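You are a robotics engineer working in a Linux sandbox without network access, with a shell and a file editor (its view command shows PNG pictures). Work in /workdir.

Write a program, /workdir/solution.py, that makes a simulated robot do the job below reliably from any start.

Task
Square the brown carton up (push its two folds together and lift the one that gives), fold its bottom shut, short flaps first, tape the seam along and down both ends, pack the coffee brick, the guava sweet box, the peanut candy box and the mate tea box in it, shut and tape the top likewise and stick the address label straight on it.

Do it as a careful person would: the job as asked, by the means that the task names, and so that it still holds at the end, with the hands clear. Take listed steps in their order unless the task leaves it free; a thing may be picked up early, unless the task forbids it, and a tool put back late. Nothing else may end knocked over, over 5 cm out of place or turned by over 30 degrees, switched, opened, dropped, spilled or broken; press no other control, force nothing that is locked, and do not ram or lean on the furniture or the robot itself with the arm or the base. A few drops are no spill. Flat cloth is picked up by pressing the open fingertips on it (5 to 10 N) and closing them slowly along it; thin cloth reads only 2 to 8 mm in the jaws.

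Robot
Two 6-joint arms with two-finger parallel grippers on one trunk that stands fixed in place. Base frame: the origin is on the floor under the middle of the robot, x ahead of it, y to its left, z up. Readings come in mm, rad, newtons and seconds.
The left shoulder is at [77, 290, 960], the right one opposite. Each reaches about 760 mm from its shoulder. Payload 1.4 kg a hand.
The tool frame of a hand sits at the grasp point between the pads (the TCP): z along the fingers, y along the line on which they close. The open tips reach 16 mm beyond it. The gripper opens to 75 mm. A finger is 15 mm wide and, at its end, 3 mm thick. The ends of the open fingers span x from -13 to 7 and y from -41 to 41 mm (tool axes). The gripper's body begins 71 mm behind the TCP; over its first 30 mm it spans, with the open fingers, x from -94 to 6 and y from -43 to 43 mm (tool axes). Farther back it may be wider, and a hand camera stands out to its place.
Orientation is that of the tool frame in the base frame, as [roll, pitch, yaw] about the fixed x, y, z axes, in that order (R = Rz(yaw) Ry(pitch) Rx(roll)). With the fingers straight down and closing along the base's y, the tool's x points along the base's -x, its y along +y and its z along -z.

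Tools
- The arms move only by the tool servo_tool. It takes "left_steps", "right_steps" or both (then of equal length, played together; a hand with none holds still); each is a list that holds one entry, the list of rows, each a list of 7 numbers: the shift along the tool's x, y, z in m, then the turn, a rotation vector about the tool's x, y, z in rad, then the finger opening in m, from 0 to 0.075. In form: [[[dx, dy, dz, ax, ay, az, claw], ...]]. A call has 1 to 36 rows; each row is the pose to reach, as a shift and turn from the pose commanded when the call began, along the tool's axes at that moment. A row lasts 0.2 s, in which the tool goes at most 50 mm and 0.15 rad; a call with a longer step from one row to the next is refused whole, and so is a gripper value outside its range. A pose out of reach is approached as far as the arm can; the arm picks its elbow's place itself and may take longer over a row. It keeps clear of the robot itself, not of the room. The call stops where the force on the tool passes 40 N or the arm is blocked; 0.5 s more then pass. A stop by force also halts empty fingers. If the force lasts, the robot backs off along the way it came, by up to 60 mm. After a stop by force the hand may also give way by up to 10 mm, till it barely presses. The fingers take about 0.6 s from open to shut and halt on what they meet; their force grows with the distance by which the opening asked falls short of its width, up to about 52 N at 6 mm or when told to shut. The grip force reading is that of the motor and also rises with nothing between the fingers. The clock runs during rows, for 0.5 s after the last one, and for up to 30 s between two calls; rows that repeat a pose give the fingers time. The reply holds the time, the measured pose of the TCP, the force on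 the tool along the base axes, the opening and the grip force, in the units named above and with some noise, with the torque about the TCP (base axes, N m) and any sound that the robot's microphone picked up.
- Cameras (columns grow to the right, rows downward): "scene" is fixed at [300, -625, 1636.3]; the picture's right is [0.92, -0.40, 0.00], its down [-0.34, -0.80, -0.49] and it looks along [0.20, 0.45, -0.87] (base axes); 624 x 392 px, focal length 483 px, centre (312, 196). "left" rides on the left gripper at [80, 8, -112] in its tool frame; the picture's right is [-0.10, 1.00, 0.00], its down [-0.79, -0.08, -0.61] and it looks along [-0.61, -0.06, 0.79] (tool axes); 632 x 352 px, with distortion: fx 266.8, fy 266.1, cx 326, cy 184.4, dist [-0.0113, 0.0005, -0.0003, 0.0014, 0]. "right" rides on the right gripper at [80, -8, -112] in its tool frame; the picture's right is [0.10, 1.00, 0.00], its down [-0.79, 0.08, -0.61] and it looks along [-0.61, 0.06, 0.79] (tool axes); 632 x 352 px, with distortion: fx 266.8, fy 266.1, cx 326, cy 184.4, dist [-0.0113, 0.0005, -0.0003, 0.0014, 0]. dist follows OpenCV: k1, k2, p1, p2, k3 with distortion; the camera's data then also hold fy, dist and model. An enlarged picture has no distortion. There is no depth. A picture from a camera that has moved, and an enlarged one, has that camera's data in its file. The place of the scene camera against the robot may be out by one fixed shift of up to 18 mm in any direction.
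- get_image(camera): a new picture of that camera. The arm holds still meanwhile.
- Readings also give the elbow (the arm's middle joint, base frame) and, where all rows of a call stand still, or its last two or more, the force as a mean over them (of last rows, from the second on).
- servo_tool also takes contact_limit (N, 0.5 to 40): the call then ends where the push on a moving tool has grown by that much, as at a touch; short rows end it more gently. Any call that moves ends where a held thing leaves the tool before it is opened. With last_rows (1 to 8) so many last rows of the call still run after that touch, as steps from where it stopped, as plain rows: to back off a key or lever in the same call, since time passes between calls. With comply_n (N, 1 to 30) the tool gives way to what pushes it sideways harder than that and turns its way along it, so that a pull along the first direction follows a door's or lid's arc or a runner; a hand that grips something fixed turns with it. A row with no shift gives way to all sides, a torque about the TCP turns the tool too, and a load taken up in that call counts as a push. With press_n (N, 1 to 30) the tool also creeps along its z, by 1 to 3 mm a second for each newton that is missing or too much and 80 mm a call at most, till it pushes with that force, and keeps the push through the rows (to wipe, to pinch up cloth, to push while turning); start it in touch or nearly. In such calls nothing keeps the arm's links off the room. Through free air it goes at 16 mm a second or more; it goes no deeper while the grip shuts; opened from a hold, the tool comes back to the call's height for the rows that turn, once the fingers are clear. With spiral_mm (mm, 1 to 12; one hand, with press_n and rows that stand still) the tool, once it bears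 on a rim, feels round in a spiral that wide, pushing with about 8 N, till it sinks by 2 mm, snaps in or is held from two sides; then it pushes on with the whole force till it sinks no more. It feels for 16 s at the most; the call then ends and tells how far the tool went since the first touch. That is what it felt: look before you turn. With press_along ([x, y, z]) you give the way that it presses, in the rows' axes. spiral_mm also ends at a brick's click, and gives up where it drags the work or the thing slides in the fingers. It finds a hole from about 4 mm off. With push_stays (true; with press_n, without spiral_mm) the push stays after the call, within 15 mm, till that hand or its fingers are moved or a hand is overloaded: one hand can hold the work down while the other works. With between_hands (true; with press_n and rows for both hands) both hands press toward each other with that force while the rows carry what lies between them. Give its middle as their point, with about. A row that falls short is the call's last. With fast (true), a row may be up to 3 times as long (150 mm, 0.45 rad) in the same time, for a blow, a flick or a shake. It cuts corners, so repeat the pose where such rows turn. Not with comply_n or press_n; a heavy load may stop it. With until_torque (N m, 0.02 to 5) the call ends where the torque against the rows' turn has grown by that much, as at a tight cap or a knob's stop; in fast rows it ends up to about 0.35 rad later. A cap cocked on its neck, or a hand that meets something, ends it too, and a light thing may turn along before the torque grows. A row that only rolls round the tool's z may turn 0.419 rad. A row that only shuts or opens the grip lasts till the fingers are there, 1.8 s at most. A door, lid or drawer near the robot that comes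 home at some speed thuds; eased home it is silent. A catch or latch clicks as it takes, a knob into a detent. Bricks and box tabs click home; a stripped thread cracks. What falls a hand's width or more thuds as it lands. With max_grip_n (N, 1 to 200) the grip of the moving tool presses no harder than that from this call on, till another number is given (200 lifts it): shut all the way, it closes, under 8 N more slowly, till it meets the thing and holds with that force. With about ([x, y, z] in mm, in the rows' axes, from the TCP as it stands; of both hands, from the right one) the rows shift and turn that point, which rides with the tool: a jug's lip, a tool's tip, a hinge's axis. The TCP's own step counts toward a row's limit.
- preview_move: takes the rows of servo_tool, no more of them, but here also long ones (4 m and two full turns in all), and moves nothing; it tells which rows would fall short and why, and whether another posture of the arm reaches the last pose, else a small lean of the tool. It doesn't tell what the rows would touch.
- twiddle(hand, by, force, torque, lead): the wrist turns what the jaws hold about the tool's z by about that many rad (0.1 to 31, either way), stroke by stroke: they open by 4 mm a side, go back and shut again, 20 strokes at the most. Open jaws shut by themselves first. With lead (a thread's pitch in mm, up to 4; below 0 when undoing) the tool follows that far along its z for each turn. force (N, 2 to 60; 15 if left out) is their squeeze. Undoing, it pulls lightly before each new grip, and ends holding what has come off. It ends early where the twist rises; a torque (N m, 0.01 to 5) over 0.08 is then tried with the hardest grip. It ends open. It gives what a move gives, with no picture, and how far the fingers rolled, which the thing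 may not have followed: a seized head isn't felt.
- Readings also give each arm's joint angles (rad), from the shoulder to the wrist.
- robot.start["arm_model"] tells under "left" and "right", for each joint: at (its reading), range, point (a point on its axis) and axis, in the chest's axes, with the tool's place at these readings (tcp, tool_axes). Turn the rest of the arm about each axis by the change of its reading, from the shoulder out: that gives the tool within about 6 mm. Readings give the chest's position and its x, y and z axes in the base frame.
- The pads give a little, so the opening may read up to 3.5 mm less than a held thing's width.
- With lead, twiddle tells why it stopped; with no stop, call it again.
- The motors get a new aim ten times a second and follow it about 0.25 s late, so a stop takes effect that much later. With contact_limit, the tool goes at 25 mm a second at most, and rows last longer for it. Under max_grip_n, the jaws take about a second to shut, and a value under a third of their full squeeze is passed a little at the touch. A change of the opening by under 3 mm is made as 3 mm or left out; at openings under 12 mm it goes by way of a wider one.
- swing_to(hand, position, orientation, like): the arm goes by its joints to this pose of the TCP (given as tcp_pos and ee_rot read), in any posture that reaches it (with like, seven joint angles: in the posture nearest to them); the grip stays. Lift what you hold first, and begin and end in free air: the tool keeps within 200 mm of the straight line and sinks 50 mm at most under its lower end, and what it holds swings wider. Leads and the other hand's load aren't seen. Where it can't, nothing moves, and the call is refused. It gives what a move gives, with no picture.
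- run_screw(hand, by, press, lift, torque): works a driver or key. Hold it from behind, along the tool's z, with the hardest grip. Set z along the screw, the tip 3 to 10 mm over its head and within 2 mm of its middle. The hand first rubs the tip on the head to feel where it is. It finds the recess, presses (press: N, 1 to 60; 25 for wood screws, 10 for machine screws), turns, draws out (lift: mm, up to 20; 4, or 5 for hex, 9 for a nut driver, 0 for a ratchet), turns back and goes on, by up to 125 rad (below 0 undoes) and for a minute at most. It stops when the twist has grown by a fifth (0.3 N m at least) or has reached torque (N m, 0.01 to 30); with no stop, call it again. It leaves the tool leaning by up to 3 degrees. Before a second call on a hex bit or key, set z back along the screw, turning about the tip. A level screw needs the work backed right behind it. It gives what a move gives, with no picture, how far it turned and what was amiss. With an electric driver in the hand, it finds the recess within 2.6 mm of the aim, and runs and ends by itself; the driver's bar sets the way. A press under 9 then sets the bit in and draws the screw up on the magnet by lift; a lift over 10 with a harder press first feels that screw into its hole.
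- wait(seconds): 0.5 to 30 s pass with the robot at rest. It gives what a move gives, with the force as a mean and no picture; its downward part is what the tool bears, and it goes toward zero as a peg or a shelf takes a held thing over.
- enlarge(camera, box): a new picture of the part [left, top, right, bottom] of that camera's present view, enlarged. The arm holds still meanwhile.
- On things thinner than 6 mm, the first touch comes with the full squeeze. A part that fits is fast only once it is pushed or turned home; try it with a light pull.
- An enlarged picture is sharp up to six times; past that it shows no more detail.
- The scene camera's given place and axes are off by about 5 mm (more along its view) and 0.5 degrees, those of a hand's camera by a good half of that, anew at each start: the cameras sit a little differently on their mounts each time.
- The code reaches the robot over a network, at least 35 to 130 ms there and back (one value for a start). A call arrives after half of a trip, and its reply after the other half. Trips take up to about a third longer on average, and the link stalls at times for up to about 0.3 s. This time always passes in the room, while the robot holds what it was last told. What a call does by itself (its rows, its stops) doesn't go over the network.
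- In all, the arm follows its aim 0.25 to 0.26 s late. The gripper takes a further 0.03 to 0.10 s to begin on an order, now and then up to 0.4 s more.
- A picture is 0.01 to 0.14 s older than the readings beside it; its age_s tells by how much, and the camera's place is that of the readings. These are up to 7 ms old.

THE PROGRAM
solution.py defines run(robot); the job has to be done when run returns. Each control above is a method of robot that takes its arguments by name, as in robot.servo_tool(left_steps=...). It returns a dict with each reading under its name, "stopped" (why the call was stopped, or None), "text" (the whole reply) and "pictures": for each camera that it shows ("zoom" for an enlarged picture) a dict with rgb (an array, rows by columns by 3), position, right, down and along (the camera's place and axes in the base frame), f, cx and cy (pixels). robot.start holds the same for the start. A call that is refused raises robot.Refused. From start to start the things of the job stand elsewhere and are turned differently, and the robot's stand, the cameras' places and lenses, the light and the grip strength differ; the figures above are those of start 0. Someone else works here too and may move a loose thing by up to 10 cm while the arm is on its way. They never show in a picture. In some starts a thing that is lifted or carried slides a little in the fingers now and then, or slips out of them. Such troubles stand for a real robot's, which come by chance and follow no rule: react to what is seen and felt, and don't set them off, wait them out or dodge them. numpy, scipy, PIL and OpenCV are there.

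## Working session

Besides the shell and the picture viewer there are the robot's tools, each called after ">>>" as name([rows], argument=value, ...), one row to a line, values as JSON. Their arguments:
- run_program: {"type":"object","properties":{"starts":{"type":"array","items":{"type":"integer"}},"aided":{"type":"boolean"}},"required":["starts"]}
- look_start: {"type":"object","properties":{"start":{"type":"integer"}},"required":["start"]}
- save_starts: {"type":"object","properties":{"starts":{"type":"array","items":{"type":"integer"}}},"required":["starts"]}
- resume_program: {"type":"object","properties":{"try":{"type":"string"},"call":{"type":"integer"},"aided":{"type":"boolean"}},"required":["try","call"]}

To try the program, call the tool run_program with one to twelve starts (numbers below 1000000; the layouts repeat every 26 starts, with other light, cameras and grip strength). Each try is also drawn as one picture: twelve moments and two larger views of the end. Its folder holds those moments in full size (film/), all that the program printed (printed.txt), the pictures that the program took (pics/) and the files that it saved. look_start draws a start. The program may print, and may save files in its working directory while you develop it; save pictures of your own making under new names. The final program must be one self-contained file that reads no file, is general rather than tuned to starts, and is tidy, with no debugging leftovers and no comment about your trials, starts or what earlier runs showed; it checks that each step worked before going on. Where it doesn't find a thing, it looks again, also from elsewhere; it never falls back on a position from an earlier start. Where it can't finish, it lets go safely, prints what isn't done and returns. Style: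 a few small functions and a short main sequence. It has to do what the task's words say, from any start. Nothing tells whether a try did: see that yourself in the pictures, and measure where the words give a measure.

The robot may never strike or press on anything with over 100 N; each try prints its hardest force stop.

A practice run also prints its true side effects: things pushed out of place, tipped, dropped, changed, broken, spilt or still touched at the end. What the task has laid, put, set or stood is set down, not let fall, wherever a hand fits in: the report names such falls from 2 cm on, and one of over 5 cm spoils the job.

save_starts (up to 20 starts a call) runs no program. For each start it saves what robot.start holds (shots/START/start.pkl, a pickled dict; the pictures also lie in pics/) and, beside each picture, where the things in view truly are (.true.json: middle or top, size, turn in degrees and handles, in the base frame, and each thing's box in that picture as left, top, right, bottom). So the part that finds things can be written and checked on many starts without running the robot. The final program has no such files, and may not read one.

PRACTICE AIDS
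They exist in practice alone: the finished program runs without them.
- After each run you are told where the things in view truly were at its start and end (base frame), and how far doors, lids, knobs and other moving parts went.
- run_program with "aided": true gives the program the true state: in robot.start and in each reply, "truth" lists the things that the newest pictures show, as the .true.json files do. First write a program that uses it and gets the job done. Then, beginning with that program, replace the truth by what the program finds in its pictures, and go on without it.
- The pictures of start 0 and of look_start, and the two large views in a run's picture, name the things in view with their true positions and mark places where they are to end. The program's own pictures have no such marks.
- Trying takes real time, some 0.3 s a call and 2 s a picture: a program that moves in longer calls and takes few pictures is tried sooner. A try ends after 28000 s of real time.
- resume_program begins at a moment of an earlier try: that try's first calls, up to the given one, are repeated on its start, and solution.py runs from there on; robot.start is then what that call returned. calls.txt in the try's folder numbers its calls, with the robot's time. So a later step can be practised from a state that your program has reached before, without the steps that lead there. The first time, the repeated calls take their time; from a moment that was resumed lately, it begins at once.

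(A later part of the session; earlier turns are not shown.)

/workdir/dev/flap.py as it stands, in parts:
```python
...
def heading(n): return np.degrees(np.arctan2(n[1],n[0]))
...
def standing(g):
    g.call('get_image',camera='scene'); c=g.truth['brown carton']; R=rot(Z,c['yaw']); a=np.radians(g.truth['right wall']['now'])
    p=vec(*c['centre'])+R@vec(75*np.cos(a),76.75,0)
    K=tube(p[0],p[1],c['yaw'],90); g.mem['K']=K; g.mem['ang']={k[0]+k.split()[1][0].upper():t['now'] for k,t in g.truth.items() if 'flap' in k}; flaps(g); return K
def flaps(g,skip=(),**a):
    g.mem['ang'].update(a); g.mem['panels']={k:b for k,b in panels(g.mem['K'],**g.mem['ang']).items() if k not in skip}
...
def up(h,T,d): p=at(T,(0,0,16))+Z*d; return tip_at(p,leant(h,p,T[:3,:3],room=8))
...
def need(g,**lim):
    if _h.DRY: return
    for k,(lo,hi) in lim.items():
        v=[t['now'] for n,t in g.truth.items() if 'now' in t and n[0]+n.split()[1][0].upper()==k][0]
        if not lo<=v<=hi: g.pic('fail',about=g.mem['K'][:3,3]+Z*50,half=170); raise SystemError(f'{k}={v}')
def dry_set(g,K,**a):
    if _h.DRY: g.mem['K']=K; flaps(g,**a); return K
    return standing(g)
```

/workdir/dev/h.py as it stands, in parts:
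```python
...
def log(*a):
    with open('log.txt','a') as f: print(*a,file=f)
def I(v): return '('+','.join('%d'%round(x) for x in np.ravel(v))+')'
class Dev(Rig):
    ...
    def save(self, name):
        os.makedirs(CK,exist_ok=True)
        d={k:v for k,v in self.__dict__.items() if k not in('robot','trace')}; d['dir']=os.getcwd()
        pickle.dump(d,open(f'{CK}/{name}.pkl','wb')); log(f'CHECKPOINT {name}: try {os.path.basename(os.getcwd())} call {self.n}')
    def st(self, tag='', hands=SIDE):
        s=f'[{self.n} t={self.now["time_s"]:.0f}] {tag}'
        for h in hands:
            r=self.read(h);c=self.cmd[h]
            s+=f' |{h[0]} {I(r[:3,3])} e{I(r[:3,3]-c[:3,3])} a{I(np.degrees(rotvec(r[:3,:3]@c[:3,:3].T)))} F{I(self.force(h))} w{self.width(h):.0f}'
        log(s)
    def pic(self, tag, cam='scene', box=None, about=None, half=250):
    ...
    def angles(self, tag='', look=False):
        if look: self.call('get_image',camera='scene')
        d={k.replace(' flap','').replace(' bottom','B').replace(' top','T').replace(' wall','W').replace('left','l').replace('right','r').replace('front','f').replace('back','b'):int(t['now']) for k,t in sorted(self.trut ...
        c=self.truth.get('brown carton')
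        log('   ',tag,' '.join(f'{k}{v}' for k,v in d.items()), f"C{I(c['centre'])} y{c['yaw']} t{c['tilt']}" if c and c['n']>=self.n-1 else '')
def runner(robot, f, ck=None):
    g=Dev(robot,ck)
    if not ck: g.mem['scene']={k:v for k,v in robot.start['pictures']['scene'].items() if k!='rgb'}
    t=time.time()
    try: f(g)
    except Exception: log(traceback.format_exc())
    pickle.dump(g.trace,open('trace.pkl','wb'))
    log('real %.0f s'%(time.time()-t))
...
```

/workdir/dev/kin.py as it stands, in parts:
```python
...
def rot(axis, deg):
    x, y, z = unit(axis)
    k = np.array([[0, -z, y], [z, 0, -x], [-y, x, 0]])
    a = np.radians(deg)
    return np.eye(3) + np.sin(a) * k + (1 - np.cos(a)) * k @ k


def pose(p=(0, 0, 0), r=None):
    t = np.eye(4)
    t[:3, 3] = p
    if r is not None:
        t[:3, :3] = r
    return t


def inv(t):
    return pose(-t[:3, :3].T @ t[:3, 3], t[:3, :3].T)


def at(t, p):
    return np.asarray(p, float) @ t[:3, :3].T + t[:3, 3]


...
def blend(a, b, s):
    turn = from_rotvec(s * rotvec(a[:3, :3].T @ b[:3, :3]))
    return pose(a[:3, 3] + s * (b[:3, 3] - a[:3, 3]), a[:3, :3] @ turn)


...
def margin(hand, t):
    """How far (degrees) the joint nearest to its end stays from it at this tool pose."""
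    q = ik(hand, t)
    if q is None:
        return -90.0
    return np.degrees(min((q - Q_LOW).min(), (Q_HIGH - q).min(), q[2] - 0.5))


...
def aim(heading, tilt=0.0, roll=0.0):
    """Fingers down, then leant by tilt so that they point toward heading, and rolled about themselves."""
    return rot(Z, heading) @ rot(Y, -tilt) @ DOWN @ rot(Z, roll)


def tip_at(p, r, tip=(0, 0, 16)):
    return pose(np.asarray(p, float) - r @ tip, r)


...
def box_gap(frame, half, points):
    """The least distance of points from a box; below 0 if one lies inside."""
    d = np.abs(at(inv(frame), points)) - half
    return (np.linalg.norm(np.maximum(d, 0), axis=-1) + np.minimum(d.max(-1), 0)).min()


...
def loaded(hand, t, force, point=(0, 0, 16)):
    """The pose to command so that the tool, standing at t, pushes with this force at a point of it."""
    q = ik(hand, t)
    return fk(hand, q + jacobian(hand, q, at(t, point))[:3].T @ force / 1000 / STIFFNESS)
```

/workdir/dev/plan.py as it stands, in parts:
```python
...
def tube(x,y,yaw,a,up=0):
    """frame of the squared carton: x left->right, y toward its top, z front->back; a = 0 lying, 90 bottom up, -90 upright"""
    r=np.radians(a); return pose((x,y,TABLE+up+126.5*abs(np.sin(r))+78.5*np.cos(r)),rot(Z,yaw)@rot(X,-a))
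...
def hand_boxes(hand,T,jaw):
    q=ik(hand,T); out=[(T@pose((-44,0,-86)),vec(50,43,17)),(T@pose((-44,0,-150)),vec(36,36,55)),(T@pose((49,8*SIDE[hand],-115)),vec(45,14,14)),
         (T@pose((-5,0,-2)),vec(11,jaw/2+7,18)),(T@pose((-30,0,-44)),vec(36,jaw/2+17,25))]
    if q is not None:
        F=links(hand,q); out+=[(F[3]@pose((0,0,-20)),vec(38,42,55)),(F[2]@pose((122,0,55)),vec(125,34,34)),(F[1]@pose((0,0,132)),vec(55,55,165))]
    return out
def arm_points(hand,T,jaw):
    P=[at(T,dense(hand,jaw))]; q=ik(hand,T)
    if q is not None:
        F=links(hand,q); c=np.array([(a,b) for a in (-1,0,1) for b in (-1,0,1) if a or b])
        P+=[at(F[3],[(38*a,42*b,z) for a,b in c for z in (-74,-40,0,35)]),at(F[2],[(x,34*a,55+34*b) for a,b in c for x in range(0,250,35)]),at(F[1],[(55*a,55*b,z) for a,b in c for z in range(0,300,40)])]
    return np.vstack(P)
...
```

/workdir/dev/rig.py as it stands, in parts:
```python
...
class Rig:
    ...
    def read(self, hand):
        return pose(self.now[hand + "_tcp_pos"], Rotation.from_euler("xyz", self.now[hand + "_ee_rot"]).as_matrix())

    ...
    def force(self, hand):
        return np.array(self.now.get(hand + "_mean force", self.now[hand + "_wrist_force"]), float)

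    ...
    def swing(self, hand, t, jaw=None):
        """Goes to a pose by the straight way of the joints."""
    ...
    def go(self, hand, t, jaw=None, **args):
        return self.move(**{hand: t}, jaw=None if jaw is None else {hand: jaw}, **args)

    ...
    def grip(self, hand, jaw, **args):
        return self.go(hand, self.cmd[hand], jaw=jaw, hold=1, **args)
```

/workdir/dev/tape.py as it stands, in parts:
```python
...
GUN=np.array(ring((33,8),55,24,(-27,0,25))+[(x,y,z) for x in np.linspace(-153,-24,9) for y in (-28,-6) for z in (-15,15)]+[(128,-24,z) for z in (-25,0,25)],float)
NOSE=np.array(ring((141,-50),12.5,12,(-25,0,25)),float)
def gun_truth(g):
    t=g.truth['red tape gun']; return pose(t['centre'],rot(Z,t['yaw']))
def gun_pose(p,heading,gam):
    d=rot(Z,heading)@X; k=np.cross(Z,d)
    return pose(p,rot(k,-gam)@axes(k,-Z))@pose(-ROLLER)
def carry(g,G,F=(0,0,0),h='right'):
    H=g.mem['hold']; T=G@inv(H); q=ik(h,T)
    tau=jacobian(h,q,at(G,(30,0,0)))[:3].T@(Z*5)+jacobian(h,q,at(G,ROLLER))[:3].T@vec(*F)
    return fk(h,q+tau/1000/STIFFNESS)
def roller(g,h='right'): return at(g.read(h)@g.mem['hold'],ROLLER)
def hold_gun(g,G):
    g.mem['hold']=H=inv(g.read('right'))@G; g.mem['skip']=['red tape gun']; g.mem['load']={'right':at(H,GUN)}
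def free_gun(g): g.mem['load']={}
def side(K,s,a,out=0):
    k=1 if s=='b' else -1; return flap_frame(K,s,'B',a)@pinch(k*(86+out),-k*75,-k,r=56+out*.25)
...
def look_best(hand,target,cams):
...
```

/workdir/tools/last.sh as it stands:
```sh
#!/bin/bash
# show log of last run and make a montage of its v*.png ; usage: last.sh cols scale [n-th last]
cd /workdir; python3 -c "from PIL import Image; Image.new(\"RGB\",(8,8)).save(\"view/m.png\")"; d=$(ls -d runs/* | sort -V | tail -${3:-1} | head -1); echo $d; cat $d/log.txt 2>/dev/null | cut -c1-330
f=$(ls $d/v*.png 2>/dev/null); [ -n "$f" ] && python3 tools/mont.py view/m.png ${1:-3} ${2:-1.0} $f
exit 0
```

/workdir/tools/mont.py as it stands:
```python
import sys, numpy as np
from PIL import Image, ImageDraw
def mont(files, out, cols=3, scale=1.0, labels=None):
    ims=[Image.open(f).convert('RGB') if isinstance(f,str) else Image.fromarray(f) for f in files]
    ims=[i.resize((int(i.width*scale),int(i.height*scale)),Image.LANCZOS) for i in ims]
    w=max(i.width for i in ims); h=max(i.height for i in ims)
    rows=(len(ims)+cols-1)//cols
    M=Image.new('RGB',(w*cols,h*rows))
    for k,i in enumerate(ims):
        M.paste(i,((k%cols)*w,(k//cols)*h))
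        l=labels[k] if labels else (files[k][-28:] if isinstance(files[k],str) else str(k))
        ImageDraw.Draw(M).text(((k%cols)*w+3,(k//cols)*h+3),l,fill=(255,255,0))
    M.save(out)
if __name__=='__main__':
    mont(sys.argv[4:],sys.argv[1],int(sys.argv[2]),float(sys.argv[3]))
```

View /workdir/view/m.png

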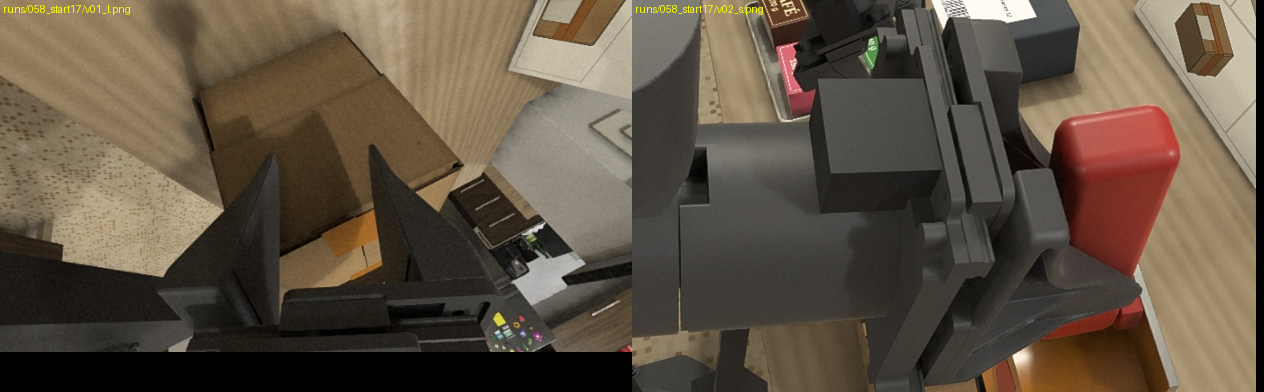

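```bash
cd /workdir
cat > solution.py <<'E'
import sys; sys.path.insert(0,'/workdir/dev')
from tape import *
def main(g):
    K=standing(g); y=heading(K[:3,0]); top=at(K,(0,-54,0)); d=-K[:3,0]; flaps(g,skip=['fB','bB'])
    off=g.mem['off']
    def T(s,z,gam,F=(0,0,0)): return pose(off)@carry(g,gun_pose(top+d*s+Z*z,y+180,gam),F)
    def tell(tag):
        log(tag,'    roller',at(inv(pose(top,rot(Z,y+180))),roller(g)),I(g.force('right'))); g.angles(look=True)
    for s,z in ((112,-15),(102,-15),(96,-25),(90,-35),(84,-45),(78,-55)):
        g.go('right',T(s,z,-55),speed=30); tell(s)
    g.go('right',[T(160,-40,-55),T(150,60,-30),T(-100,70,0),T(-200,70,0)]); g.angles(look=True)
    g.swing('left',look_best('left',top+d*80-Z*30,[top+d*240+Z*60]) ); g.pic('l','left')
import h
def run(robot): runner(robot,main,'t3')
E
python3 tools/dry.py 17 t3
```

```text
!! near 265 right load-lB 1
!! near 273 right load-lB 5
!! near 275 right load-lB -0
!! near 277 right load-lB 1
!! near 279 left lW 6
dry ok, sim time 16
```

>>> resume_program(try="057_start17", call=263, aided=true)

```text
start 17: the program ran to its end; ended at 324 s after 17 calls; force stops 0; side effects: wj gun is still touched; picture: runs/059_start17/film.png
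truly, at the start (base frame, mm): brown carton middle [487.0, -77.0, 742.0], turned -91.0 degrees; coffee brick middle [372.0, 210.0, 764.0], turned -85.0 degrees; brown carton inside top [442.0, -76.0, 818.0], turned -91.0 degrees; guava sweet box middle [378.0, 110.0, 761.0], turned -90.0 degrees; peanut candy box middle [458.0, 214.0, 763.0], turned -88.0 degrees; mate tea box middle [464.0, 115.0, 764.0], turned -84.0 degrees; address label middle [576.0, 105.0, 815.0], turned -91.0 degrees; pantry tray middle [418.0, 162.0, 746.0], turned -87.0 degrees; brown carton left bottom flap middle [403.0, -50.0, 748.0], turned to 0.0 degrees (shut 90.0, open 0.0); brown carton front bottom flap middle [398.0, -75.0, 742.0], turned to 0.0 degrees (shut 90.0, open 0.0); label feeder middle [609.0, 105.0, 777.0], turned -91.0 degrees; brown carton left wall middle [487.0, -52.0, 748.0], turned to 2.0 degrees (shut 90.0, open 0.0); brown carton back bottom flap middle [395.0, -225.0, 751.0], turned to 0.0 degrees (shut 90.0, open 0.0); brown carton right bottom flap middle [398.0, -250.0, 744.0], turned to -0.0 degrees (shut 90.0, open 0.0); brown carton left top flap middle [572.0, -54.0, 748.0], turned to 0.0 degrees (shut 90.0, open 0.0); brown carton back wall middle [484.0, -227.0, 751.0], turned to 178.0 degrees (shut 90.0, open 0.0)
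truly, at the end (base frame, mm): brown carton middle [366.0, -224.0, 866.0], turned -93.0 degrees; coffee brick middle [372.0, 210.0, 764.0], turned -85.0 degrees; brown carton inside top [443.0, -228.0, 911.0], turned -93.0 degrees; guava sweet box middle [378.0, 110.0, 761.0], turned -90.0 degrees; peanut candy box middle [458.0, 214.0, 763.0], turned -88.0 degrees; address label middle [576.0, 105.0, 815.0], turned -91.0 degrees; brown carton left wall middle [448.0, -128.0, 866.0], turned to 88.7 degrees (shut 90.0, open 0.0); red tape gun middle [431.0, -449.0, 1133.0], turned 78.0 degrees; brown carton left bottom flap middle [446.0, -166.0, 913.0], turned to 89.9 degrees (shut 90.0, open 0.0); brown carton left top flap middle [448.0, -128.0, 782.0], turned to -0.0 degrees (shut 90.0, open 0.0); brown carton front bottom flap middle [404.0, -226.0, 917.0], turned to 90.0 degrees (shut 90.0, open 0.0); brown carton back bottom flap middle [481.0, -233.0, 917.0], turned to 90.3 degrees (shut 90.0, open 0.0); brown carton back wall middle [519.0, -235.0, 866.0], turned to 91.3 degrees (shut 90.0, open 0.0); brown carton front top flap middle [364.0, -223.0, 778.0], turned to -3.2 degrees (shut 90.0, open 0.0); brown carton back top flap middle [519.0, -235.0, 778.0], turned to 0.2 degrees (shut 90.0, open 0.0); brown carton right wall middle [438.0, -331.0, 866.0], turned to 88.7 degrees (shut 90.0, open 0.0)
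truly, parts that move: brown carton left bottom flap turns from 90 (shut) to 0 (open) degrees: 0 at the start, 0 to 90 on the way, 89.9 at the end; brown carton front bottom flap turns from 90 (shut) to 0 (open) degrees: 0 at the start, 0 to 90 on the way, 90 at the end; brown carton left wall turns from 90 (shut) to 0 (open) degrees: 2 at the start, 2 to 88.7 on the way, 88.7 at the end; brown carton back bottom flap turns from 90 (shut) to 0 (open) degrees: 0 at the start, 0 to 90.3 on the way, 90.3 at the end; brown carton right bottom flap turns from 90 (shut) to 0 (open) degrees: -0 at the start, -0 to 89.9 on the way, 89.9 at the end; brown carton left top flap turns from 90 (shut) to 0 (open) degrees: 0 at the start, 0 to 0 on the way, -0 at the end; brown carton back wall turns from 90 (shut) to 0 (open) degrees: 178 at the start, 91.3 to 178 on the way, 91.3 at the end; brown carton right wall turns from 90 (shut) to 0 (open) degrees: 88.7 at the start, 88.7 to 88.7 on the way, 88.7 at the end
```

```bash
cd /workdir && tools/last.sh 2 1.0
```

```text
runs/059_start17
112     roller [111.   -4.4 -14.8] (1,1,-5)
     bB90 bW91 fB90 lB90 lT0 lW88 C(369,-195,866) y-93.0 t90
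102     roller [ 99.5  -0.9 -14.7] (1,4,-3)
     bB90 bW91 fB90 lB90 lT0 lW88 C(369,-197,866) y-93.0 t90
96     roller [ 92.9  -0.6 -24.1] (1,4,-4)
     bB90 bW91 fB90 lB90 lT0 lW88 C(368,-204,866) y-93.0 t90
90     roller [ 85.3  -0.1 -33. ] (1,3,-5)
     bB90 bW91 fB90 lB90 lT0 lW88 C(367,-212,866) y-93.0 t90
84     roller [ 79.1  -0.6 -42.9] (1,3,-6)
     bB90 bW91 fB90 lB90 lT0 lW88 C(367,-218,866) y-93.0 t90
78     roller [ 73.8  -0.9 -52.7] (2,2,-4)
     bB90 bW91 fB90 lB89 lT0 lW88 C(366,-224,866) y-93.0 t90
  # 277 heard: snap
     bB90 bW91 fB90 lB89 lT0 lW88 rB89 rT0 rW88 C(366,-224,866) y-93.0 t90
real 35 s
```

View /workdir/view/m.png

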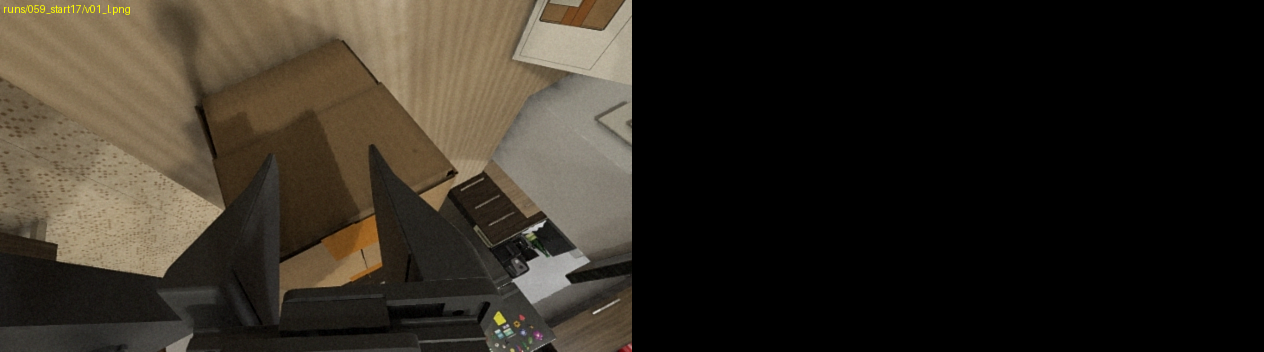

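```bash
cd /workdir
cat > tools/s_tape2.py <<'E'
import sys; sys.path.insert(0,'/workdir/dev')
from tape import *
def stroke(c,H,hd,g0=10,g1=-52):
    d=rot(Z,hd)@X; P=vec(*c,H)
    W=[(-150,-50,g0),(-116,-50,g0),(-116,0,g0),(-90,12,g0),(-20,12,g0-10),(50,12,-30),(104,12,g1),(116,-50,g1),(160,-50,g1)]
    return [gun_pose(P+d*s+Z*z,hd,g) for s,z,g in W]
if __name__=='__main__':
  for tilt,gx in ((-15,-50),(-30,-60),(-45,-70)):
    V=pose((gx,-17,-2),aim(180,tilt)); print('tilt',tilt)
    for hd in (130,140,150,160,170):
        s=f'{hd} '
        for c in ((420,-220),(450,-220),(480,-220),(510,-220),(450,-170),(480,-170)):
            for H in (919,847):
                m=[margin('right',G@V) for G in stroke(c,H,hd)]; s+=f'{min(m):4.0f}@{int(np.argmin(m))}'
            s+=' |'
        print(s)
E
python3 tools/s_tape2.py
```

```text
tilt -15
130   23@7  14@7 |  24@7  16@7 |  26@7  18@7 |  23@0  21@7 |  30@0  27@7 |  31@0  29@7 |
140   14@7   2@7 |  14@7   3@7 |   3@0   5@7 | -90@0   6@0 |  22@7  13@7 |  23@0  15@7 |
150   -6@0  -8@7 | -90@0  -7@7 | -90@0 -90@0 | -90@0 -90@0 |   3@0   0@7 | -90@0   2@7 |
160  -90@0 -90@0 | -90@0 -90@0 | -90@0 -90@0 | -90@0 -90@0 | -90@0 -90@0 | -90@0 -90@0 |
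170  -90@0 -90@0 | -90@0 -90@0 | -90@0 -90@0 | -90@0 -90@0 | -90@0 -90@0 | -90@0 -90@0 |
tilt -30
130   19@2  23@8 |  -2@2  28@8 | -90@0  17@0 | -90@0 -90@0 |  18@2  27@8 | -11@2  30@8 |
140  -90@0  19@7 | -90@0 -90@0 | -90@0 -90@0 | -90@0 -90@0 | -90@0  17@0 | -90@0 -90@0 |
150  -90@0 -90@0 | -90@0 -90@0 | -90@0 -90@0 | -90@0 -90@0 | -90@0 -90@0 | -90@0 -90@0 |
160  -90@0 -90@0 | -90@0 -90@0 | -90@0 -90@0 | -90@0 -90@0 | -90@0 -90@0 | -90@0 -90@0 |
170  -90@0 -90@0 | -90@0 -90@0 | -90@0 -90@0 | -90@0 -90@0 | -90@0 -90@0 | -90@0 -90@0 |
tilt -45
130  -90@0   8@2 | -90@0 -90@0 | -90@0 -90@0 | -90@0 -90@0 | -90@0  -2@2 | -90@0 -90@0 |
140  -90@0 -90@0 | -90@0 -90@0 | -90@0 -90@0 | -90@0 -90@0 | -90@0 -90@0 | -90@0 -90@0 |
150  -90@0 -90@0 | -90@0 -90@0 | -90@0 -90@0 | -90@0 -90@0 | -90@0 -90@0 | -90@0 -90@0 |
160  -90@0 -90@0 | -90@0 -90@0 | -90@0 -90@0 | -90@0 -90@0 | -90@0 -90@0 | -90@0 -90@0 |
170  -90@0 -90@0 | -90@0 -90@0 | -90@0 -90@0 | -90@0 -90@0 | -90@0 -90@0 | -90@0 -90@0 |
```

```bash
cd /workdir && cat > tools/s_tape3.py <<'E'
import sys; sys.path.insert(0,'/workdir/dev'); sys.path.insert(0,'/workdir/tools')
from tape import *
from s_tape2 import stroke
PLATE=np.array([(x,y,-29) for x in range(-30,141,20) for y in (-58,-30,0)],float); GP=np.vstack([GUN,NOSE,PLATE])
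def holder(c,H,hd,V,idx=(4,5,6,7,8),n=3):
    d=rot(Z,hd)@X; k=np.cross(Z,d); Gs=[stroke(c,H,hd)[i] for i in idx]; out=[]
    RP=[np.vstack([arm_points('right',G@V,22),at(G,GP)]) for G in Gs]; RP=np.vstack(RP)
    for s in (-40,0,40):
      for h_ in range(-120,1,15):
        for t in (20,35,50,65):
          for r in (0,-90,90):
            T=tip_at(vec(*c,H)+d*s-k*58,aim(h_,t,r)); m=margin('left',T)
            if m<4: continue
            gp=min(box_gap(*b,RP) for b in hand_boxes('left',T,0)); out.append((min(m*2,gp),s,h_,t,r,round(m),round(gp)))
    out.sort(reverse=True); return [o[1:] for o in out[:n]]
for tilt,gx in ((0,-45),(-15,-45)):
  V=pose((gx,-17,-2),aim(180,tilt)); print('tilt',tilt)
  for hd in (115,125,135,145):
    for c in ((420,-220),(460,-210)):
        print(hd,c,[(round(min(margin('right',G@V) for G in stroke(c,H,hd))),holder(c,H,hd,V,n=1)) for H in (919,847)])
E
time python3 tools/s_tape3.py
```

```text
tilt 0
115 (420, -220) [(26, [(40, -90, 65, -90, 39, -2)]), (3, [(40, -105, 65, 0, 30, 10)])]
115 (460, -210) [(27, [(40, -75, 65, -90, 48, -11)]), (6, [(40, -90, 65, -90, 26, -2)])]
125 (420, -220) [(15, [(40, -90, 65, 0, 43, 17)]), (-4, [(40, -105, 65, -90, 14, 27)])]
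125 (460, -210) [(20, [(40, -90, 65, 0, 40, 17)]), (-1, [(40, -90, 65, 0, 40, 17)])]
135 (420, -220) [(5, [(0, -90, 65, -90, 32, 29)]), (-13, [(0, -90, 65, -90, 36, 29)])]
135 (460, -210) [(9, [(40, -90, 65, -90, 36, 27)]), (-9, [(0, -90, 65, -90, 17, 29)])]
145 (420, -220) [(-1, [(0, -90, 65, -90, 37, 30)]), (-40, [(0, -90, 65, -90, 40, 30)])]
145 (460, -210) [(1, [(0, -90, 65, -90, 19, 30)]), (-20, [(0, -90, 65, -90, 24, 30)])]
tilt -15
115 (420, -220) [(25, [(40, -90, 65, -90, 39, -2)]), (25, [(40, -105, 65, 0, 30, 10)])]
115 (460, -210) [(31, [(40, -75, 65, -90, 48, -11)]), (31, [(40, -90, 65, -90, 26, -2)])]
125 (420, -220) [(27, [(40, -90, 65, 0, 43, 17)]), (20, [(40, -105, 65, -90, 14, 27)])]
125 (460, -210) [(30, [(40, -90, 65, 0, 40, 17)]), (25, [(40, -90, 65, 0, 40, 17)])]
135 (420, -220) [(17, [(0, -90, 65, -90, 32, 29)]), (7, [(0, -90, 65, -90, 36, 29)])]
135 (460, -210) [(20, [(40, -90, 65, -90, 36, 27)]), (11, [(0, -90, 65, -90, 17, 29)])]
145 (420, -220) [(9, [(0, -90, 65, -90, 37, 30)]), (-5, [(0, -90, 65, -90, 40, 30)])]
145 (460, -210) [(3, [(0, -90, 65, -90, 19, 30)]), (-1, [(0, -90, 65, -90, 24, 30)])]
real	0m9.643s
user	0m9.204s
sys	0m0.052s
```

```bash
cd /workdir && cat > solution.py <<'E'
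import sys; sys.path.insert(0,'/workdir/dev')
from tape import *
def main(g):
    K=standing(g); y=heading(K[:3,0])
    palm=tip_at(at(K,(-44,-49,-18)),aim(y+180,45,180),(-5,0,16))
    g.swing('left',pose(Z*30)@side(K,'b',0,55),jaw=36); g.go('left',side(K,'b',0,45)); g.go('left',side(K,'b',0),speed=60); g.grip('left',0)
    g.swing('right',pose(Z*95)@palm); flaps(g,skip=['lB','rB','bB']); g.go('right',palm,speed=60)
    g.go('left',[side(K,'b',a) for a in range(0,41,10)],spin=30)
    g.go('right',pose(Z*100)@palm,speed=80); g.go('right',up('right',pose(K[:3,0]*140+Z*60)@palm,0))
    g.go('left',[side(K,'b',a) for a in range(50,96,15)],spin=30); g.st(95,['left']); g.angles(look=True)
    g.go('left',[side(K,'b',a) for a in (80,65,50,42)],spin=35); g.grip('left',25); g.go('left',side(K,'b',42,45)); g.angles('free',look=True)
    K=dry_set(g,K,bB=40,lB=87,rB=87)
    g.swing('left',side(K,'f',0,45),jaw=36); g.go('left',side(K,'f',0),speed=60); g.grip('left',0); flaps(g,skip=['fB'])
    g.go('left',[side(K,'f',a) for a in range(5,96,15)],spin=30); g.st(95,['left']); g.angles(look=True)
    g.go('left',[side(K,'f',a) for a in (80,65,50,42)],spin=35); g.mem['panels']={}
    K2=tube(450,-210,-48,90)
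    g.go('left',[side(blend(K,K2,s),'f',42) for s in (.25,.5,.75,1)],speed=60,spin=25); g.angles('turned',look=True)
    g.grip('left',25); g.go('left',side(K2,'f',42,45)); g.angles('free',look=True)
    K=dry_set(g,K2,fB=40); y=heading(K[:3,0])
    R=aim(y,55,0); p=at(K,(-62,-54,0)); flaps(g,skip=['fB','bB'])
    g.swing('left',tip_at(p+Z*80,R),jaw=75); g.go('left',tip_at(p+Z*40,R),speed=40); g.angles(look=True)
    g.go('left',tip_at(p+Z*15,R),speed=30,jaw=55); g.go('left',loaded('left',tip_at(p+Z*2,R),-Z*12),speed=30); g.st('held',['left']); g.angles(look=True); need(g,fB=(80,99),bB=(80,99))
    g.mem['panels']={}; K=dry_set(g,K,fB=90,bB=90); top=at(K,(0,-54,0)); y=heading(K[:3,0])
    G=gun_truth(g); g.mem['skip']=['red tape gun']
    N=pose((-50,-17,-2),aim(0,0)); V=pose((-50,-17,-2),aim(180,-15))
    g.swing('right',up('right',G@N,130),jaw=60); g.go('right',up('right',G@N,50)); g.go('right',G@N,speed=80); g.grip('right',0); hold_gun(g,G)
    G2=pose((450,-540,769),rot(Z,45))
    g.go('right',[carry(g,pose(Z*20)@G),carry(g,pose(Z*20)@G2)],speed=80); g.go('right',G2@N,speed=40); g.grip('right',60); free_gun(g)
    g.go('right',up('right',G2@N,60)); g.swing('right',pose(Z*70)@G2@V); g.pic('g','right'); G2=gun_truth(g) if not h.DRY else G2; g.mem['G2']=G2
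    g.go('right',pose(Z*60)@G2@V); g.go('right',G2@V,speed=60); g.grip('right',0); hold_gun(g,G2)
    g.go('right',carry(g,pose(Z*160)@G2),speed=100)
    g.swing('right',carry(g,gun_pose(top+K[:3,0]*165-Z*10,y+180,8))); g.st('hang',['right']); g.pic('s',about=top,half=200); log(g.truth['red tape gun']); g.pic('l','left')
    log('model',(g.read('right')@g.mem['hold'])[:3,3]); g.save('t4')
import h
def run(robot): runner(robot,main,'f3')
E
python3 tools/dry.py 17 f3
```

```text
!! near 161 left bB 0
!! near 167 left lW -2
!! near 169 left lW -2
!! near 175 left fB 0
!! near 176 left lB -2 lW -2
!! near 178 left lB -2 lW -2
!! near 188 left lB -1 lW -1
dry ok, sim time 80
```

>>> resume_program(try="049_start17", call=156, aided=true)

```text
start 17: the program ran to its end; ended at 249 s after 53 calls; force stops 0; side effects: wj carton back bottom is still touched; wj carton front bottom is still touched; wj gun is still touched; picture: runs/060_start17/film.png
truly, at the start (base frame, mm): brown carton middle [487.0, -77.0, 742.0], turned -91.0 degrees; coffee brick middle [372.0, 210.0, 764.0], turned -85.0 degrees; brown carton inside top [442.0, -76.0, 818.0], turned -91.0 degrees; guava sweet box middle [378.0, 110.0, 761.0], turned -90.0 degrees; peanut candy box middle [458.0, 214.0, 763.0], turned -88.0 degrees; mate tea box middle [464.0, 115.0, 764.0], turned -84.0 degrees; address label middle [576.0, 105.0, 815.0], turned -91.0 degrees; pantry tray middle [418.0, 162.0, 746.0], turned -87.0 degrees; brown carton left bottom flap middle [403.0, -50.0, 748.0], turned to 0.0 degrees (shut 90.0, open 0.0); brown carton front bottom flap middle [398.0, -75.0, 742.0], turned to 0.0 degrees (shut 90.0, open 0.0); label feeder middle [609.0,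 105.0, 777.0], turned -91.0 degrees; brown carton left wall middle [487.0, -52.0, 748.0], turned to 2.0 degrees (shut 90.0, open 0.0); brown carton back bottom flap middle [395.0, -225.0, 751.0], turned to 0.0 degrees (shut 90.0, open 0.0); brown carton right bottom flap middle [398.0, -250.0, 744.0], turned to -0.0 degrees (shut 90.0, open 0.0); brown carton left top flap middle [572.0, -54.0, 748.0], turned to 0.0 degrees (shut 90.0, open 0.0); brown carton back wall middle [484.0, -227.0, 751.0], turned to 178.0 degrees (shut 90.0, open 0.0)
truly, at the end (base frame, mm): brown carton middle [390.0, -263.0, 866.0], turned -47.0 degrees; coffee brick middle [372.0, 210.0, 764.0], turned -85.0 degrees; brown carton inside top [446.0, -211.0, 911.0], turned -47.0 degrees; peanut candy box middle [458.0, 214.0, 763.0], turned -88.0 degrees; mate tea box middle [464.0, 115.0, 764.0], turned -84.0 degrees; address label middle [576.0, 105.0, 815.0], turned -91.0 degrees; brown carton left bottom flap middle [404.0, -168.0, 913.0], turned to 90.0 degrees (shut 90.0, open 0.0); brown carton left wall middle [379.0, -139.0, 866.0], turned to 87.4 degrees (shut 90.0, open 0.0); red tape gun middle [595.0, -389.0, 1037.0], turned 136.0 degrees; brown carton front bottom flap middle [418.0, -237.0, 919.0], turned to 87.4 degrees (shut 90.0, open 0.0); brown carton back bottom flap middle [479.0, -190.0, 917.0], turned to 90.3 degrees (shut 90.0, open 0.0); brown carton back wall middle [507.0, -164.0, 866.0], turned to 92.6 degrees (shut 90.0, open 0.0); brown carton right bottom flap middle [493.0, -259.0, 913.0], turned to 90.0 degrees (shut 90.0, open 0.0); brown carton front top flap middle [389.0, -264.0, 778.0], turned to -1.7 degrees (shut 90.0, open 0.0); brown carton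 right wall middle [518.0, -288.0, 866.0], turned to 87.4 degrees (shut 90.0, open 0.0); brown carton right top flap middle [517.0, -288.0, 782.0], turned to 0.0 degrees (shut 90.0, open 0.0)
truly, parts that move: brown carton left bottom flap turns from 90 (shut) to 0 (open) degrees: 0 at the start, 0 to 96.1 on the way, 90 at the end; brown carton front bottom flap turns from 90 (shut) to 0 (open) degrees: 0 at the start, -1.5 to 87.4 on the way, 87.4 at the end; brown carton left wall turns from 90 (shut) to 0 (open) degrees: 2 at the start, 2 to 88.7 on the way, 87.4 at the end; brown carton back bottom flap turns from 90 (shut) to 0 (open) degrees: 0 at the start, -4.1 to 90.3 on the way, 90.3 at the end; brown carton right bottom flap turns from 90 (shut) to 0 (open) degrees: -0 at the start, -0 to 107.7 on the way, 90 at the end; brown carton left top flap turns from 90 (shut) to 0 (open) degrees: 0 at the start, 0 to 0 on the way, 0 at the end; brown carton back wall turns from 90 (shut) to 0 (open) degrees: 178 at the start, 91.3 to 178 on the way, 92.6 at the end; brown carton right wall turns from 90 (shut) to 0 (open) degrees: 87.4 at the start, 87 to 88.7 on the way, 87.4 at the end
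```

```bash
cd /workdir && tools/last.sh 3 0.8
```

```text
runs/060_start17
[167 t=184] 95 |l (454,-132,935) e(-2,0,21) a(-4,2,-1) F(-2,5,14) w3
     bB82 bW92 fB-1 fT-8 lB88 lT0 lW87 rB89 rT0 rW87 C(354,-213,874) y-95.0 t85
    free bB39 bW91 fB-1 lB83 lT0 lW88 rB88 rW88 C(354,-218,866) y-92.0 t90
[177 t=199] 95 |l (419,-136,928) e(4,1,14) a(-5,-9,1) F(0,5,10) w3
     bB36 bW91 fB82 fT0 lB96 lT0 lW88 rB89 rW88 C(365,-226,889) y-89.0 t97
    turned bB36 bT0 bW92 fB46 fT0 lB88 lT0 lW87 rB88 rT0 rW87 C(387,-264,868) y-48.0 t90
    free bB36 bT0 bW92 fB42 lB88 lW87 rB88 rT0 rW87 C(387,-263,866) y-47.0 t90
     bB49 bT0 bW92 fB42 lB88 lW87 rB88 rT0 rW87 C(388,-263,866) y-47.0 t90
[190 t=216] held |l (396,-159,931) e(21,-27,40) a(-9,-7,1) F(0,0,12) w55
     bB90 bT0 bW92 fB85 lB89 lW87 rB89 rT0 rW87 C(388,-265,866) y-47.0 t90
[207 t=248] hang |r (600,-382,1093) e(-2,-3,-15) a(0,4,-2) F(0,0,-5) w22
{'name': 'red tape gun', 'centre': [595.0, -389.0, 1037.0], 'size': [307.0, 125.0, 58.0], 'yaw': 136.0, 'tilt': 88, 'foot_top_z': [872.0, 1202.0], 'handles': [[602.0, -393.0, 1132.0]], 'n': 208}
model [ 605.  -387.5 1040.7]
CHECKPOINT t4: try 060_start17 call 209
real 160 s
```

View /workdir/view/m.png

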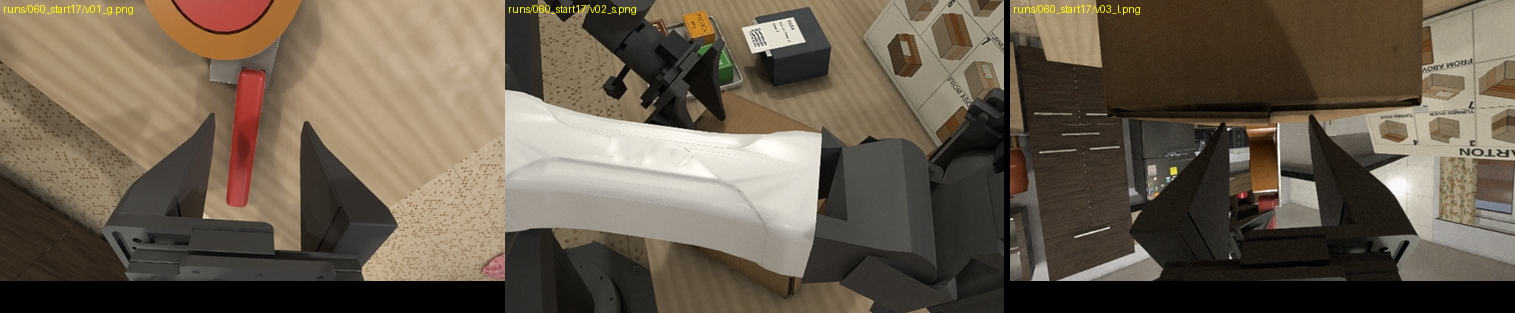

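```bash
cd /workdir
cat > solution.py <<'E'
import sys; sys.path.insert(0,'/workdir/dev')
from tape import *
def main(g):
    K=standing(g); y=heading(K[:3,0]); top=at(K,(0,-54,0)); d=-K[:3,0]; k=np.cross(Z,d); flaps(g,skip=['fB','bB'])
    off=np.zeros(3)
    def T(s,z,gam,F=(0,0,0)): return pose(off)@carry(g,gun_pose(top+d*s+Z*z,y+180,gam),F)
    def tell(tag):
        log(tag,'  roller',at(inv(pose(top,rot(Z,y+180))),roller(g)),I(g.force('right'))); g.angles(look=True)
    g.go('right',T(-150,-45,8),speed=80)
    for i in range(2):
        off+=top-d*150-Z*45-roller(g); g.go('right',T(-150,-45,8),speed=30)
    log(off); g.mem['off']=off
    g.go('right',T(-116,-45,8,d*5),speed=30); tell('touch')
    g.go('right',T(-116,-5,8,d*5),speed=30); tell('up')
    g.go('right',[T(-103.5-12.5*np.cos(a),12.5*np.sin(a),8-8*np.sin(a),d*5*np.cos(a)-Z*9*np.sin(a)) for a in np.radians([0,30,60,90])],speed=30); tell('over')
    g.go('right',T(-40,12.5,0,-Z*10),speed=40); tell('mid'); g.pic('l','left')
    B=tip_at(top+d*10-k*56+Z*2,aim(-90,65,-90))
    g.go('left',pose(Z*25-d*-20)@g.read('left'),speed=80); g.go('left',pose(Z*25)@B,jaw=0); g.go('left',loaded('left',B,-Z*15),speed=40); g.st('side',['left']); tell('side')
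    for s,gam in ((0,-10),(45,-20),(90,-40)): g.go('right',T(s,12.5,gam,-Z*10),speed=40,spin=25); tell(s)
    g.go('right',[T(103.5+12.5*np.sin(a),12.5*np.cos(a),-42-13*np.sin(a),-Z*9*np.cos(a)-d*5*np.sin(a)) for a in np.radians([0,30,60,90])],speed=30,spin=20); tell('over')
    for z in (-20,-40,-55): g.go('right',T(116,z,-55,-d*5),speed=30); tell(z)
    g.go('right',T(135,-55,-55),speed=40); g.go('right',T(140,45,-45),speed=60); tell('away')
    g.go('left',pose(Z*40+Y*40)@B); g.go('right',[T(80,70,-20),T(-100,60,0)]); g.go('left',pose(Z*60+Y*200)@B)
    G2=g.mem['G2']; V=inv(g.mem['hold']); g.swing('right',carry(g,pose(Z*160)@G2)); g.go('right',carry(g,pose(Z*20)@G2)); g.go('right',G2@V,speed=30); g.grip('right',60); free_gun(g); g.go('right',pose(Z*70)@G2@V)
    g.pic('s',about=top,half=170)
    g.swing('left',look_best('left',top+d*80-Z*30,[top+d*260+Z*60]) ); g.pic('l','left'); g.save('t5')
import h
def run(robot): runner(robot,main,'t4')
E
python3 tools/dry.py 17 t4
```

```text
!! near 214 right load-rW 1
!! near 216 right load-rB 0
!! near 223 left lB 6 lW 0
!! near 224 left lB 4
!! near 225 left lB -1 bW -2
!! near 227 right load-rB 6
!! near 229 right load-lB 0
!! near 231 right load-lB -0
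!! near 239 right load-lB -2
!! near 241 right load-lB 2 load-lW 1
!! near 244 left lB 3 bW -2
dry ok, sim time 59
```

>>> resume_program(try="060_start17", call=209, aided=true)

```text
start 17: the program ran to its end; ended at 313 s after 45 calls; force stops 0; side effects: wj carton left bottom is still touched; wj carton back bottom is still touched; picture: runs/061_start17/film.png
truly, at the start (base frame, mm): brown carton middle [487.0, -77.0, 742.0], turned -91.0 degrees; coffee brick middle [372.0, 210.0, 764.0], turned -85.0 degrees; brown carton inside top [442.0, -76.0, 818.0], turned -91.0 degrees; guava sweet box middle [378.0, 110.0, 761.0], turned -90.0 degrees; peanut candy box middle [458.0, 214.0, 763.0], turned -88.0 degrees; mate tea box middle [464.0, 115.0, 764.0], turned -84.0 degrees; address label middle [576.0, 105.0, 815.0], turned -91.0 degrees; pantry tray middle [418.0, 162.0, 746.0], turned -87.0 degrees; brown carton left bottom flap middle [403.0, -50.0, 748.0], turned to 0.0 degrees (shut 90.0, open 0.0); brown carton front bottom flap middle [398.0, -75.0, 742.0], turned to 0.0 degrees (shut 90.0, open 0.0); label feeder middle [609.0, 105.0, 777.0], turned -91.0 degrees; brown carton left wall middle [487.0, -52.0, 748.0], turned to 2.0 degrees (shut 90.0, open 0.0); brown carton back bottom flap middle [395.0, -225.0, 751.0], turned to 0.0 degrees (shut 90.0, open 0.0); brown carton right bottom flap middle [398.0, -250.0, 744.0], turned to -0.0 degrees (shut 90.0, open 0.0); brown carton left top flap middle [572.0, -54.0, 748.0], turned to 0.0 degrees (shut 90.0, open 0.0); brown carton back wall middle [484.0, -227.0, 751.0], turned to 178.0 degrees (shut 90.0, open 0.0)
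truly, at the end (base frame, mm): brown carton middle [360.0, -220.0, 866.0], turned -55.0 degrees; coffee brick middle [372.0, 210.0, 764.0], turned -85.0 degrees; brown carton inside top [423.0, -176.0, 911.0], turned -55.0 degrees; guava sweet box middle [378.0, 110.0, 761.0], turned -90.0 degrees; peanut candy box middle [458.0, 214.0, 763.0], turned -88.0 degrees; mate tea box middle [464.0, 115.0, 764.0], turned -84.0 degrees; address label middle [576.0, 105.0, 815.0], turned -91.0 degrees; brown carton left bottom flap middle [387.0, -127.0, 914.0], turned to 89.2 degrees (shut 90.0, open 0.0); brown carton left wall middle [367.0, -95.0, 866.0], turned to 87.4 degrees (shut 90.0, open 0.0); brown carton front bottom flap middle [383.0, -204.0, 943.0], turned to 47.5 degrees (shut 90.0, open 0.0); red tape gun middle [463.0, -551.0, 769.0], turned 31.0 degrees; brown carton back bottom flap middle [458.0, -159.0, 920.0], turned to 85.1 degrees (shut 90.0, open 0.0); brown carton left top flap middle [367.0, -95.0, 781.0], turned to -0.1 degrees (shut 90.0, open 0.0); brown carton back wall middle [490.0, -137.0, 866.0], turned to 92.6 degrees (shut 90.0, open 0.0); brown carton right bottom flap middle [463.0, -230.0, 913.0], turned to 89.6 degrees (shut 90.0, open 0.0); brown carton front top flap middle [363.0, -218.0, 778.0], turned to 5.8 degrees (shut 90.0, open 0.0)
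truly, parts that move: brown carton left bottom flap turns from 90 (shut) to 0 (open) degrees: 0 at the start, 0 to 96.1 on the way, 89.2 at the end; brown carton front bottom flap turns from 90 (shut) to 0 (open) degrees: 0 at the start, -1.5 to 88.3 on the way, 47.5 at the end; brown carton left wall turns from 90 (shut) to 0 (open) degrees: 2 at the start, 2 to 89.2 on the way, 87.4 at the end; brown carton back bottom flap turns from 90 (shut) to 0 (open) degrees: 0 at the start, -4.1 to 90.3 on the way, 85.1 at the end; brown carton right bottom flap turns from 90 (shut) to 0 (open) degrees: -0 at the start, -0 to 107.7 on the way, 89.6 at the end; brown carton left top flap turns from 90 (shut) to 0 (open) degrees: 0 at the start, -0.1 to 0 on the way, -0.1 at the end; brown carton back wall turns from 90 (shut) to 0 (open) degrees: 178 at the start, 90.8 to 178 on the way, 92.6 at the end; brown carton right wall turns from 90 (shut) to 0 (open) degrees: 87.4 at the start, 87 to 89.2 on the way, 87.7 at the end
```

```bash
cd /workdir && tools/last.sh 3 0.8
```

```text
runs/061_start17
[-2.4  2.9 -1.9]
  # 214 heard: rip
touch   roller [-124.    -4.1  -45.6] (7,-7,-4)
     bB90 bW92 fB87 fT-1 lB90 lW87 rB90 rT0 rW87 C(385,-257,872) y-47.0 t90
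  # 216 heard: rip
up   roller [-116.1   -3.5   -5.8] (2,-3,-6)
     bB90 bW92 fB87 fT-1 lB90 lW87 rB90 rT0 rW87 C(382,-253,875) y-47.0 t90
over   roller [-127.9   10.5   -3.4] (5,-4,-3)
     bB90 bW92 fB87 fT-1 lB90 lW87 rB90 rT0 rW87 C(384,-260,869) y-48.0 t90
  # 220 heard: rip
mid   roller [-108.7    9.4    2.1] (6,-6,-2)
     bB90 bW92 fB88 fT-1 lB90 lW87 rB90 rT0 rW87 C(372,-249,877) y-50.0 t90
  # 223 heard: rip
[225 t=269] side |l (485,-148,918) e(3,-9,36) a(-7,-3,-3) F(-4,6,17) w0
side   roller [-40.1  17.7  -9.6] (-1,0,-4)
     bB90 bW90 fB50 fT-1 lB90 lW89 rB90 rT0 rW89 C(413,-123,866) y-75.0 t90
0   roller [-24.7  24.4  -8.6] (5,-5,-3)
     bB90 bW92 fB50 fT-1 lB90 lW87 rB90 rT0 rW87 C(412,-119,866) y-75.0 t90
  # 229 heard: snap
45   roller [ 75.1  35.7 -24.7] (1,-1,-3)
     bB90 bW92 fB50 fT-1 lB90 lW87 rB90 rT0 rW87 C(411,-118,866) y-75.0 t90
90   roller [118.6  32.  -33. ] (0,-1,-4)
     bB90 bW92 fB50 fT-1 lB90 lW87 rB90 rT0 rW87 C(411,-118,866) y-75.0 t90
over   roller [93.7 17.7 11.9] (0,-1,-3)
     bB90 bW92 fB50 fT-1 lB90 lW87 rB90 rT0 rW87 C(411,-118,866) y-75.0 t90
-20   roller [92.4 17.9 -5.9] (0,-1,-4)
     bB90 bW92 fB50 fT-1 lB90 lW87 rB90 rT0 rW87 C(411,-118,866) y-75.0 t90
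-40   roller [ 92.   18.3 -25.3] (0,0,-3)
     bB90 bW92 fB50 fT-1 lB90 lW87 rB90 rT0 rW87 C(411,-118,866) y-75.0 t90
-55   roller [ 91.1  18.4 -40.4] (-1,0,-2)
     bB90 bW92 fB50 fT-1 lB90 lW87 rB90 rT0 rW87 C(411,-118,866) y-75.0 t90
away   roller [140.   -4.   49.3] (0,0,-5)
     bB90 bW92 fB50 fT-1 lB90 lW87 rB90 rT0 rW87 C(411,-118,866) y-75.0 t90
CHECKPOINT t5: try 061_start17 call 254
real 139 s
```

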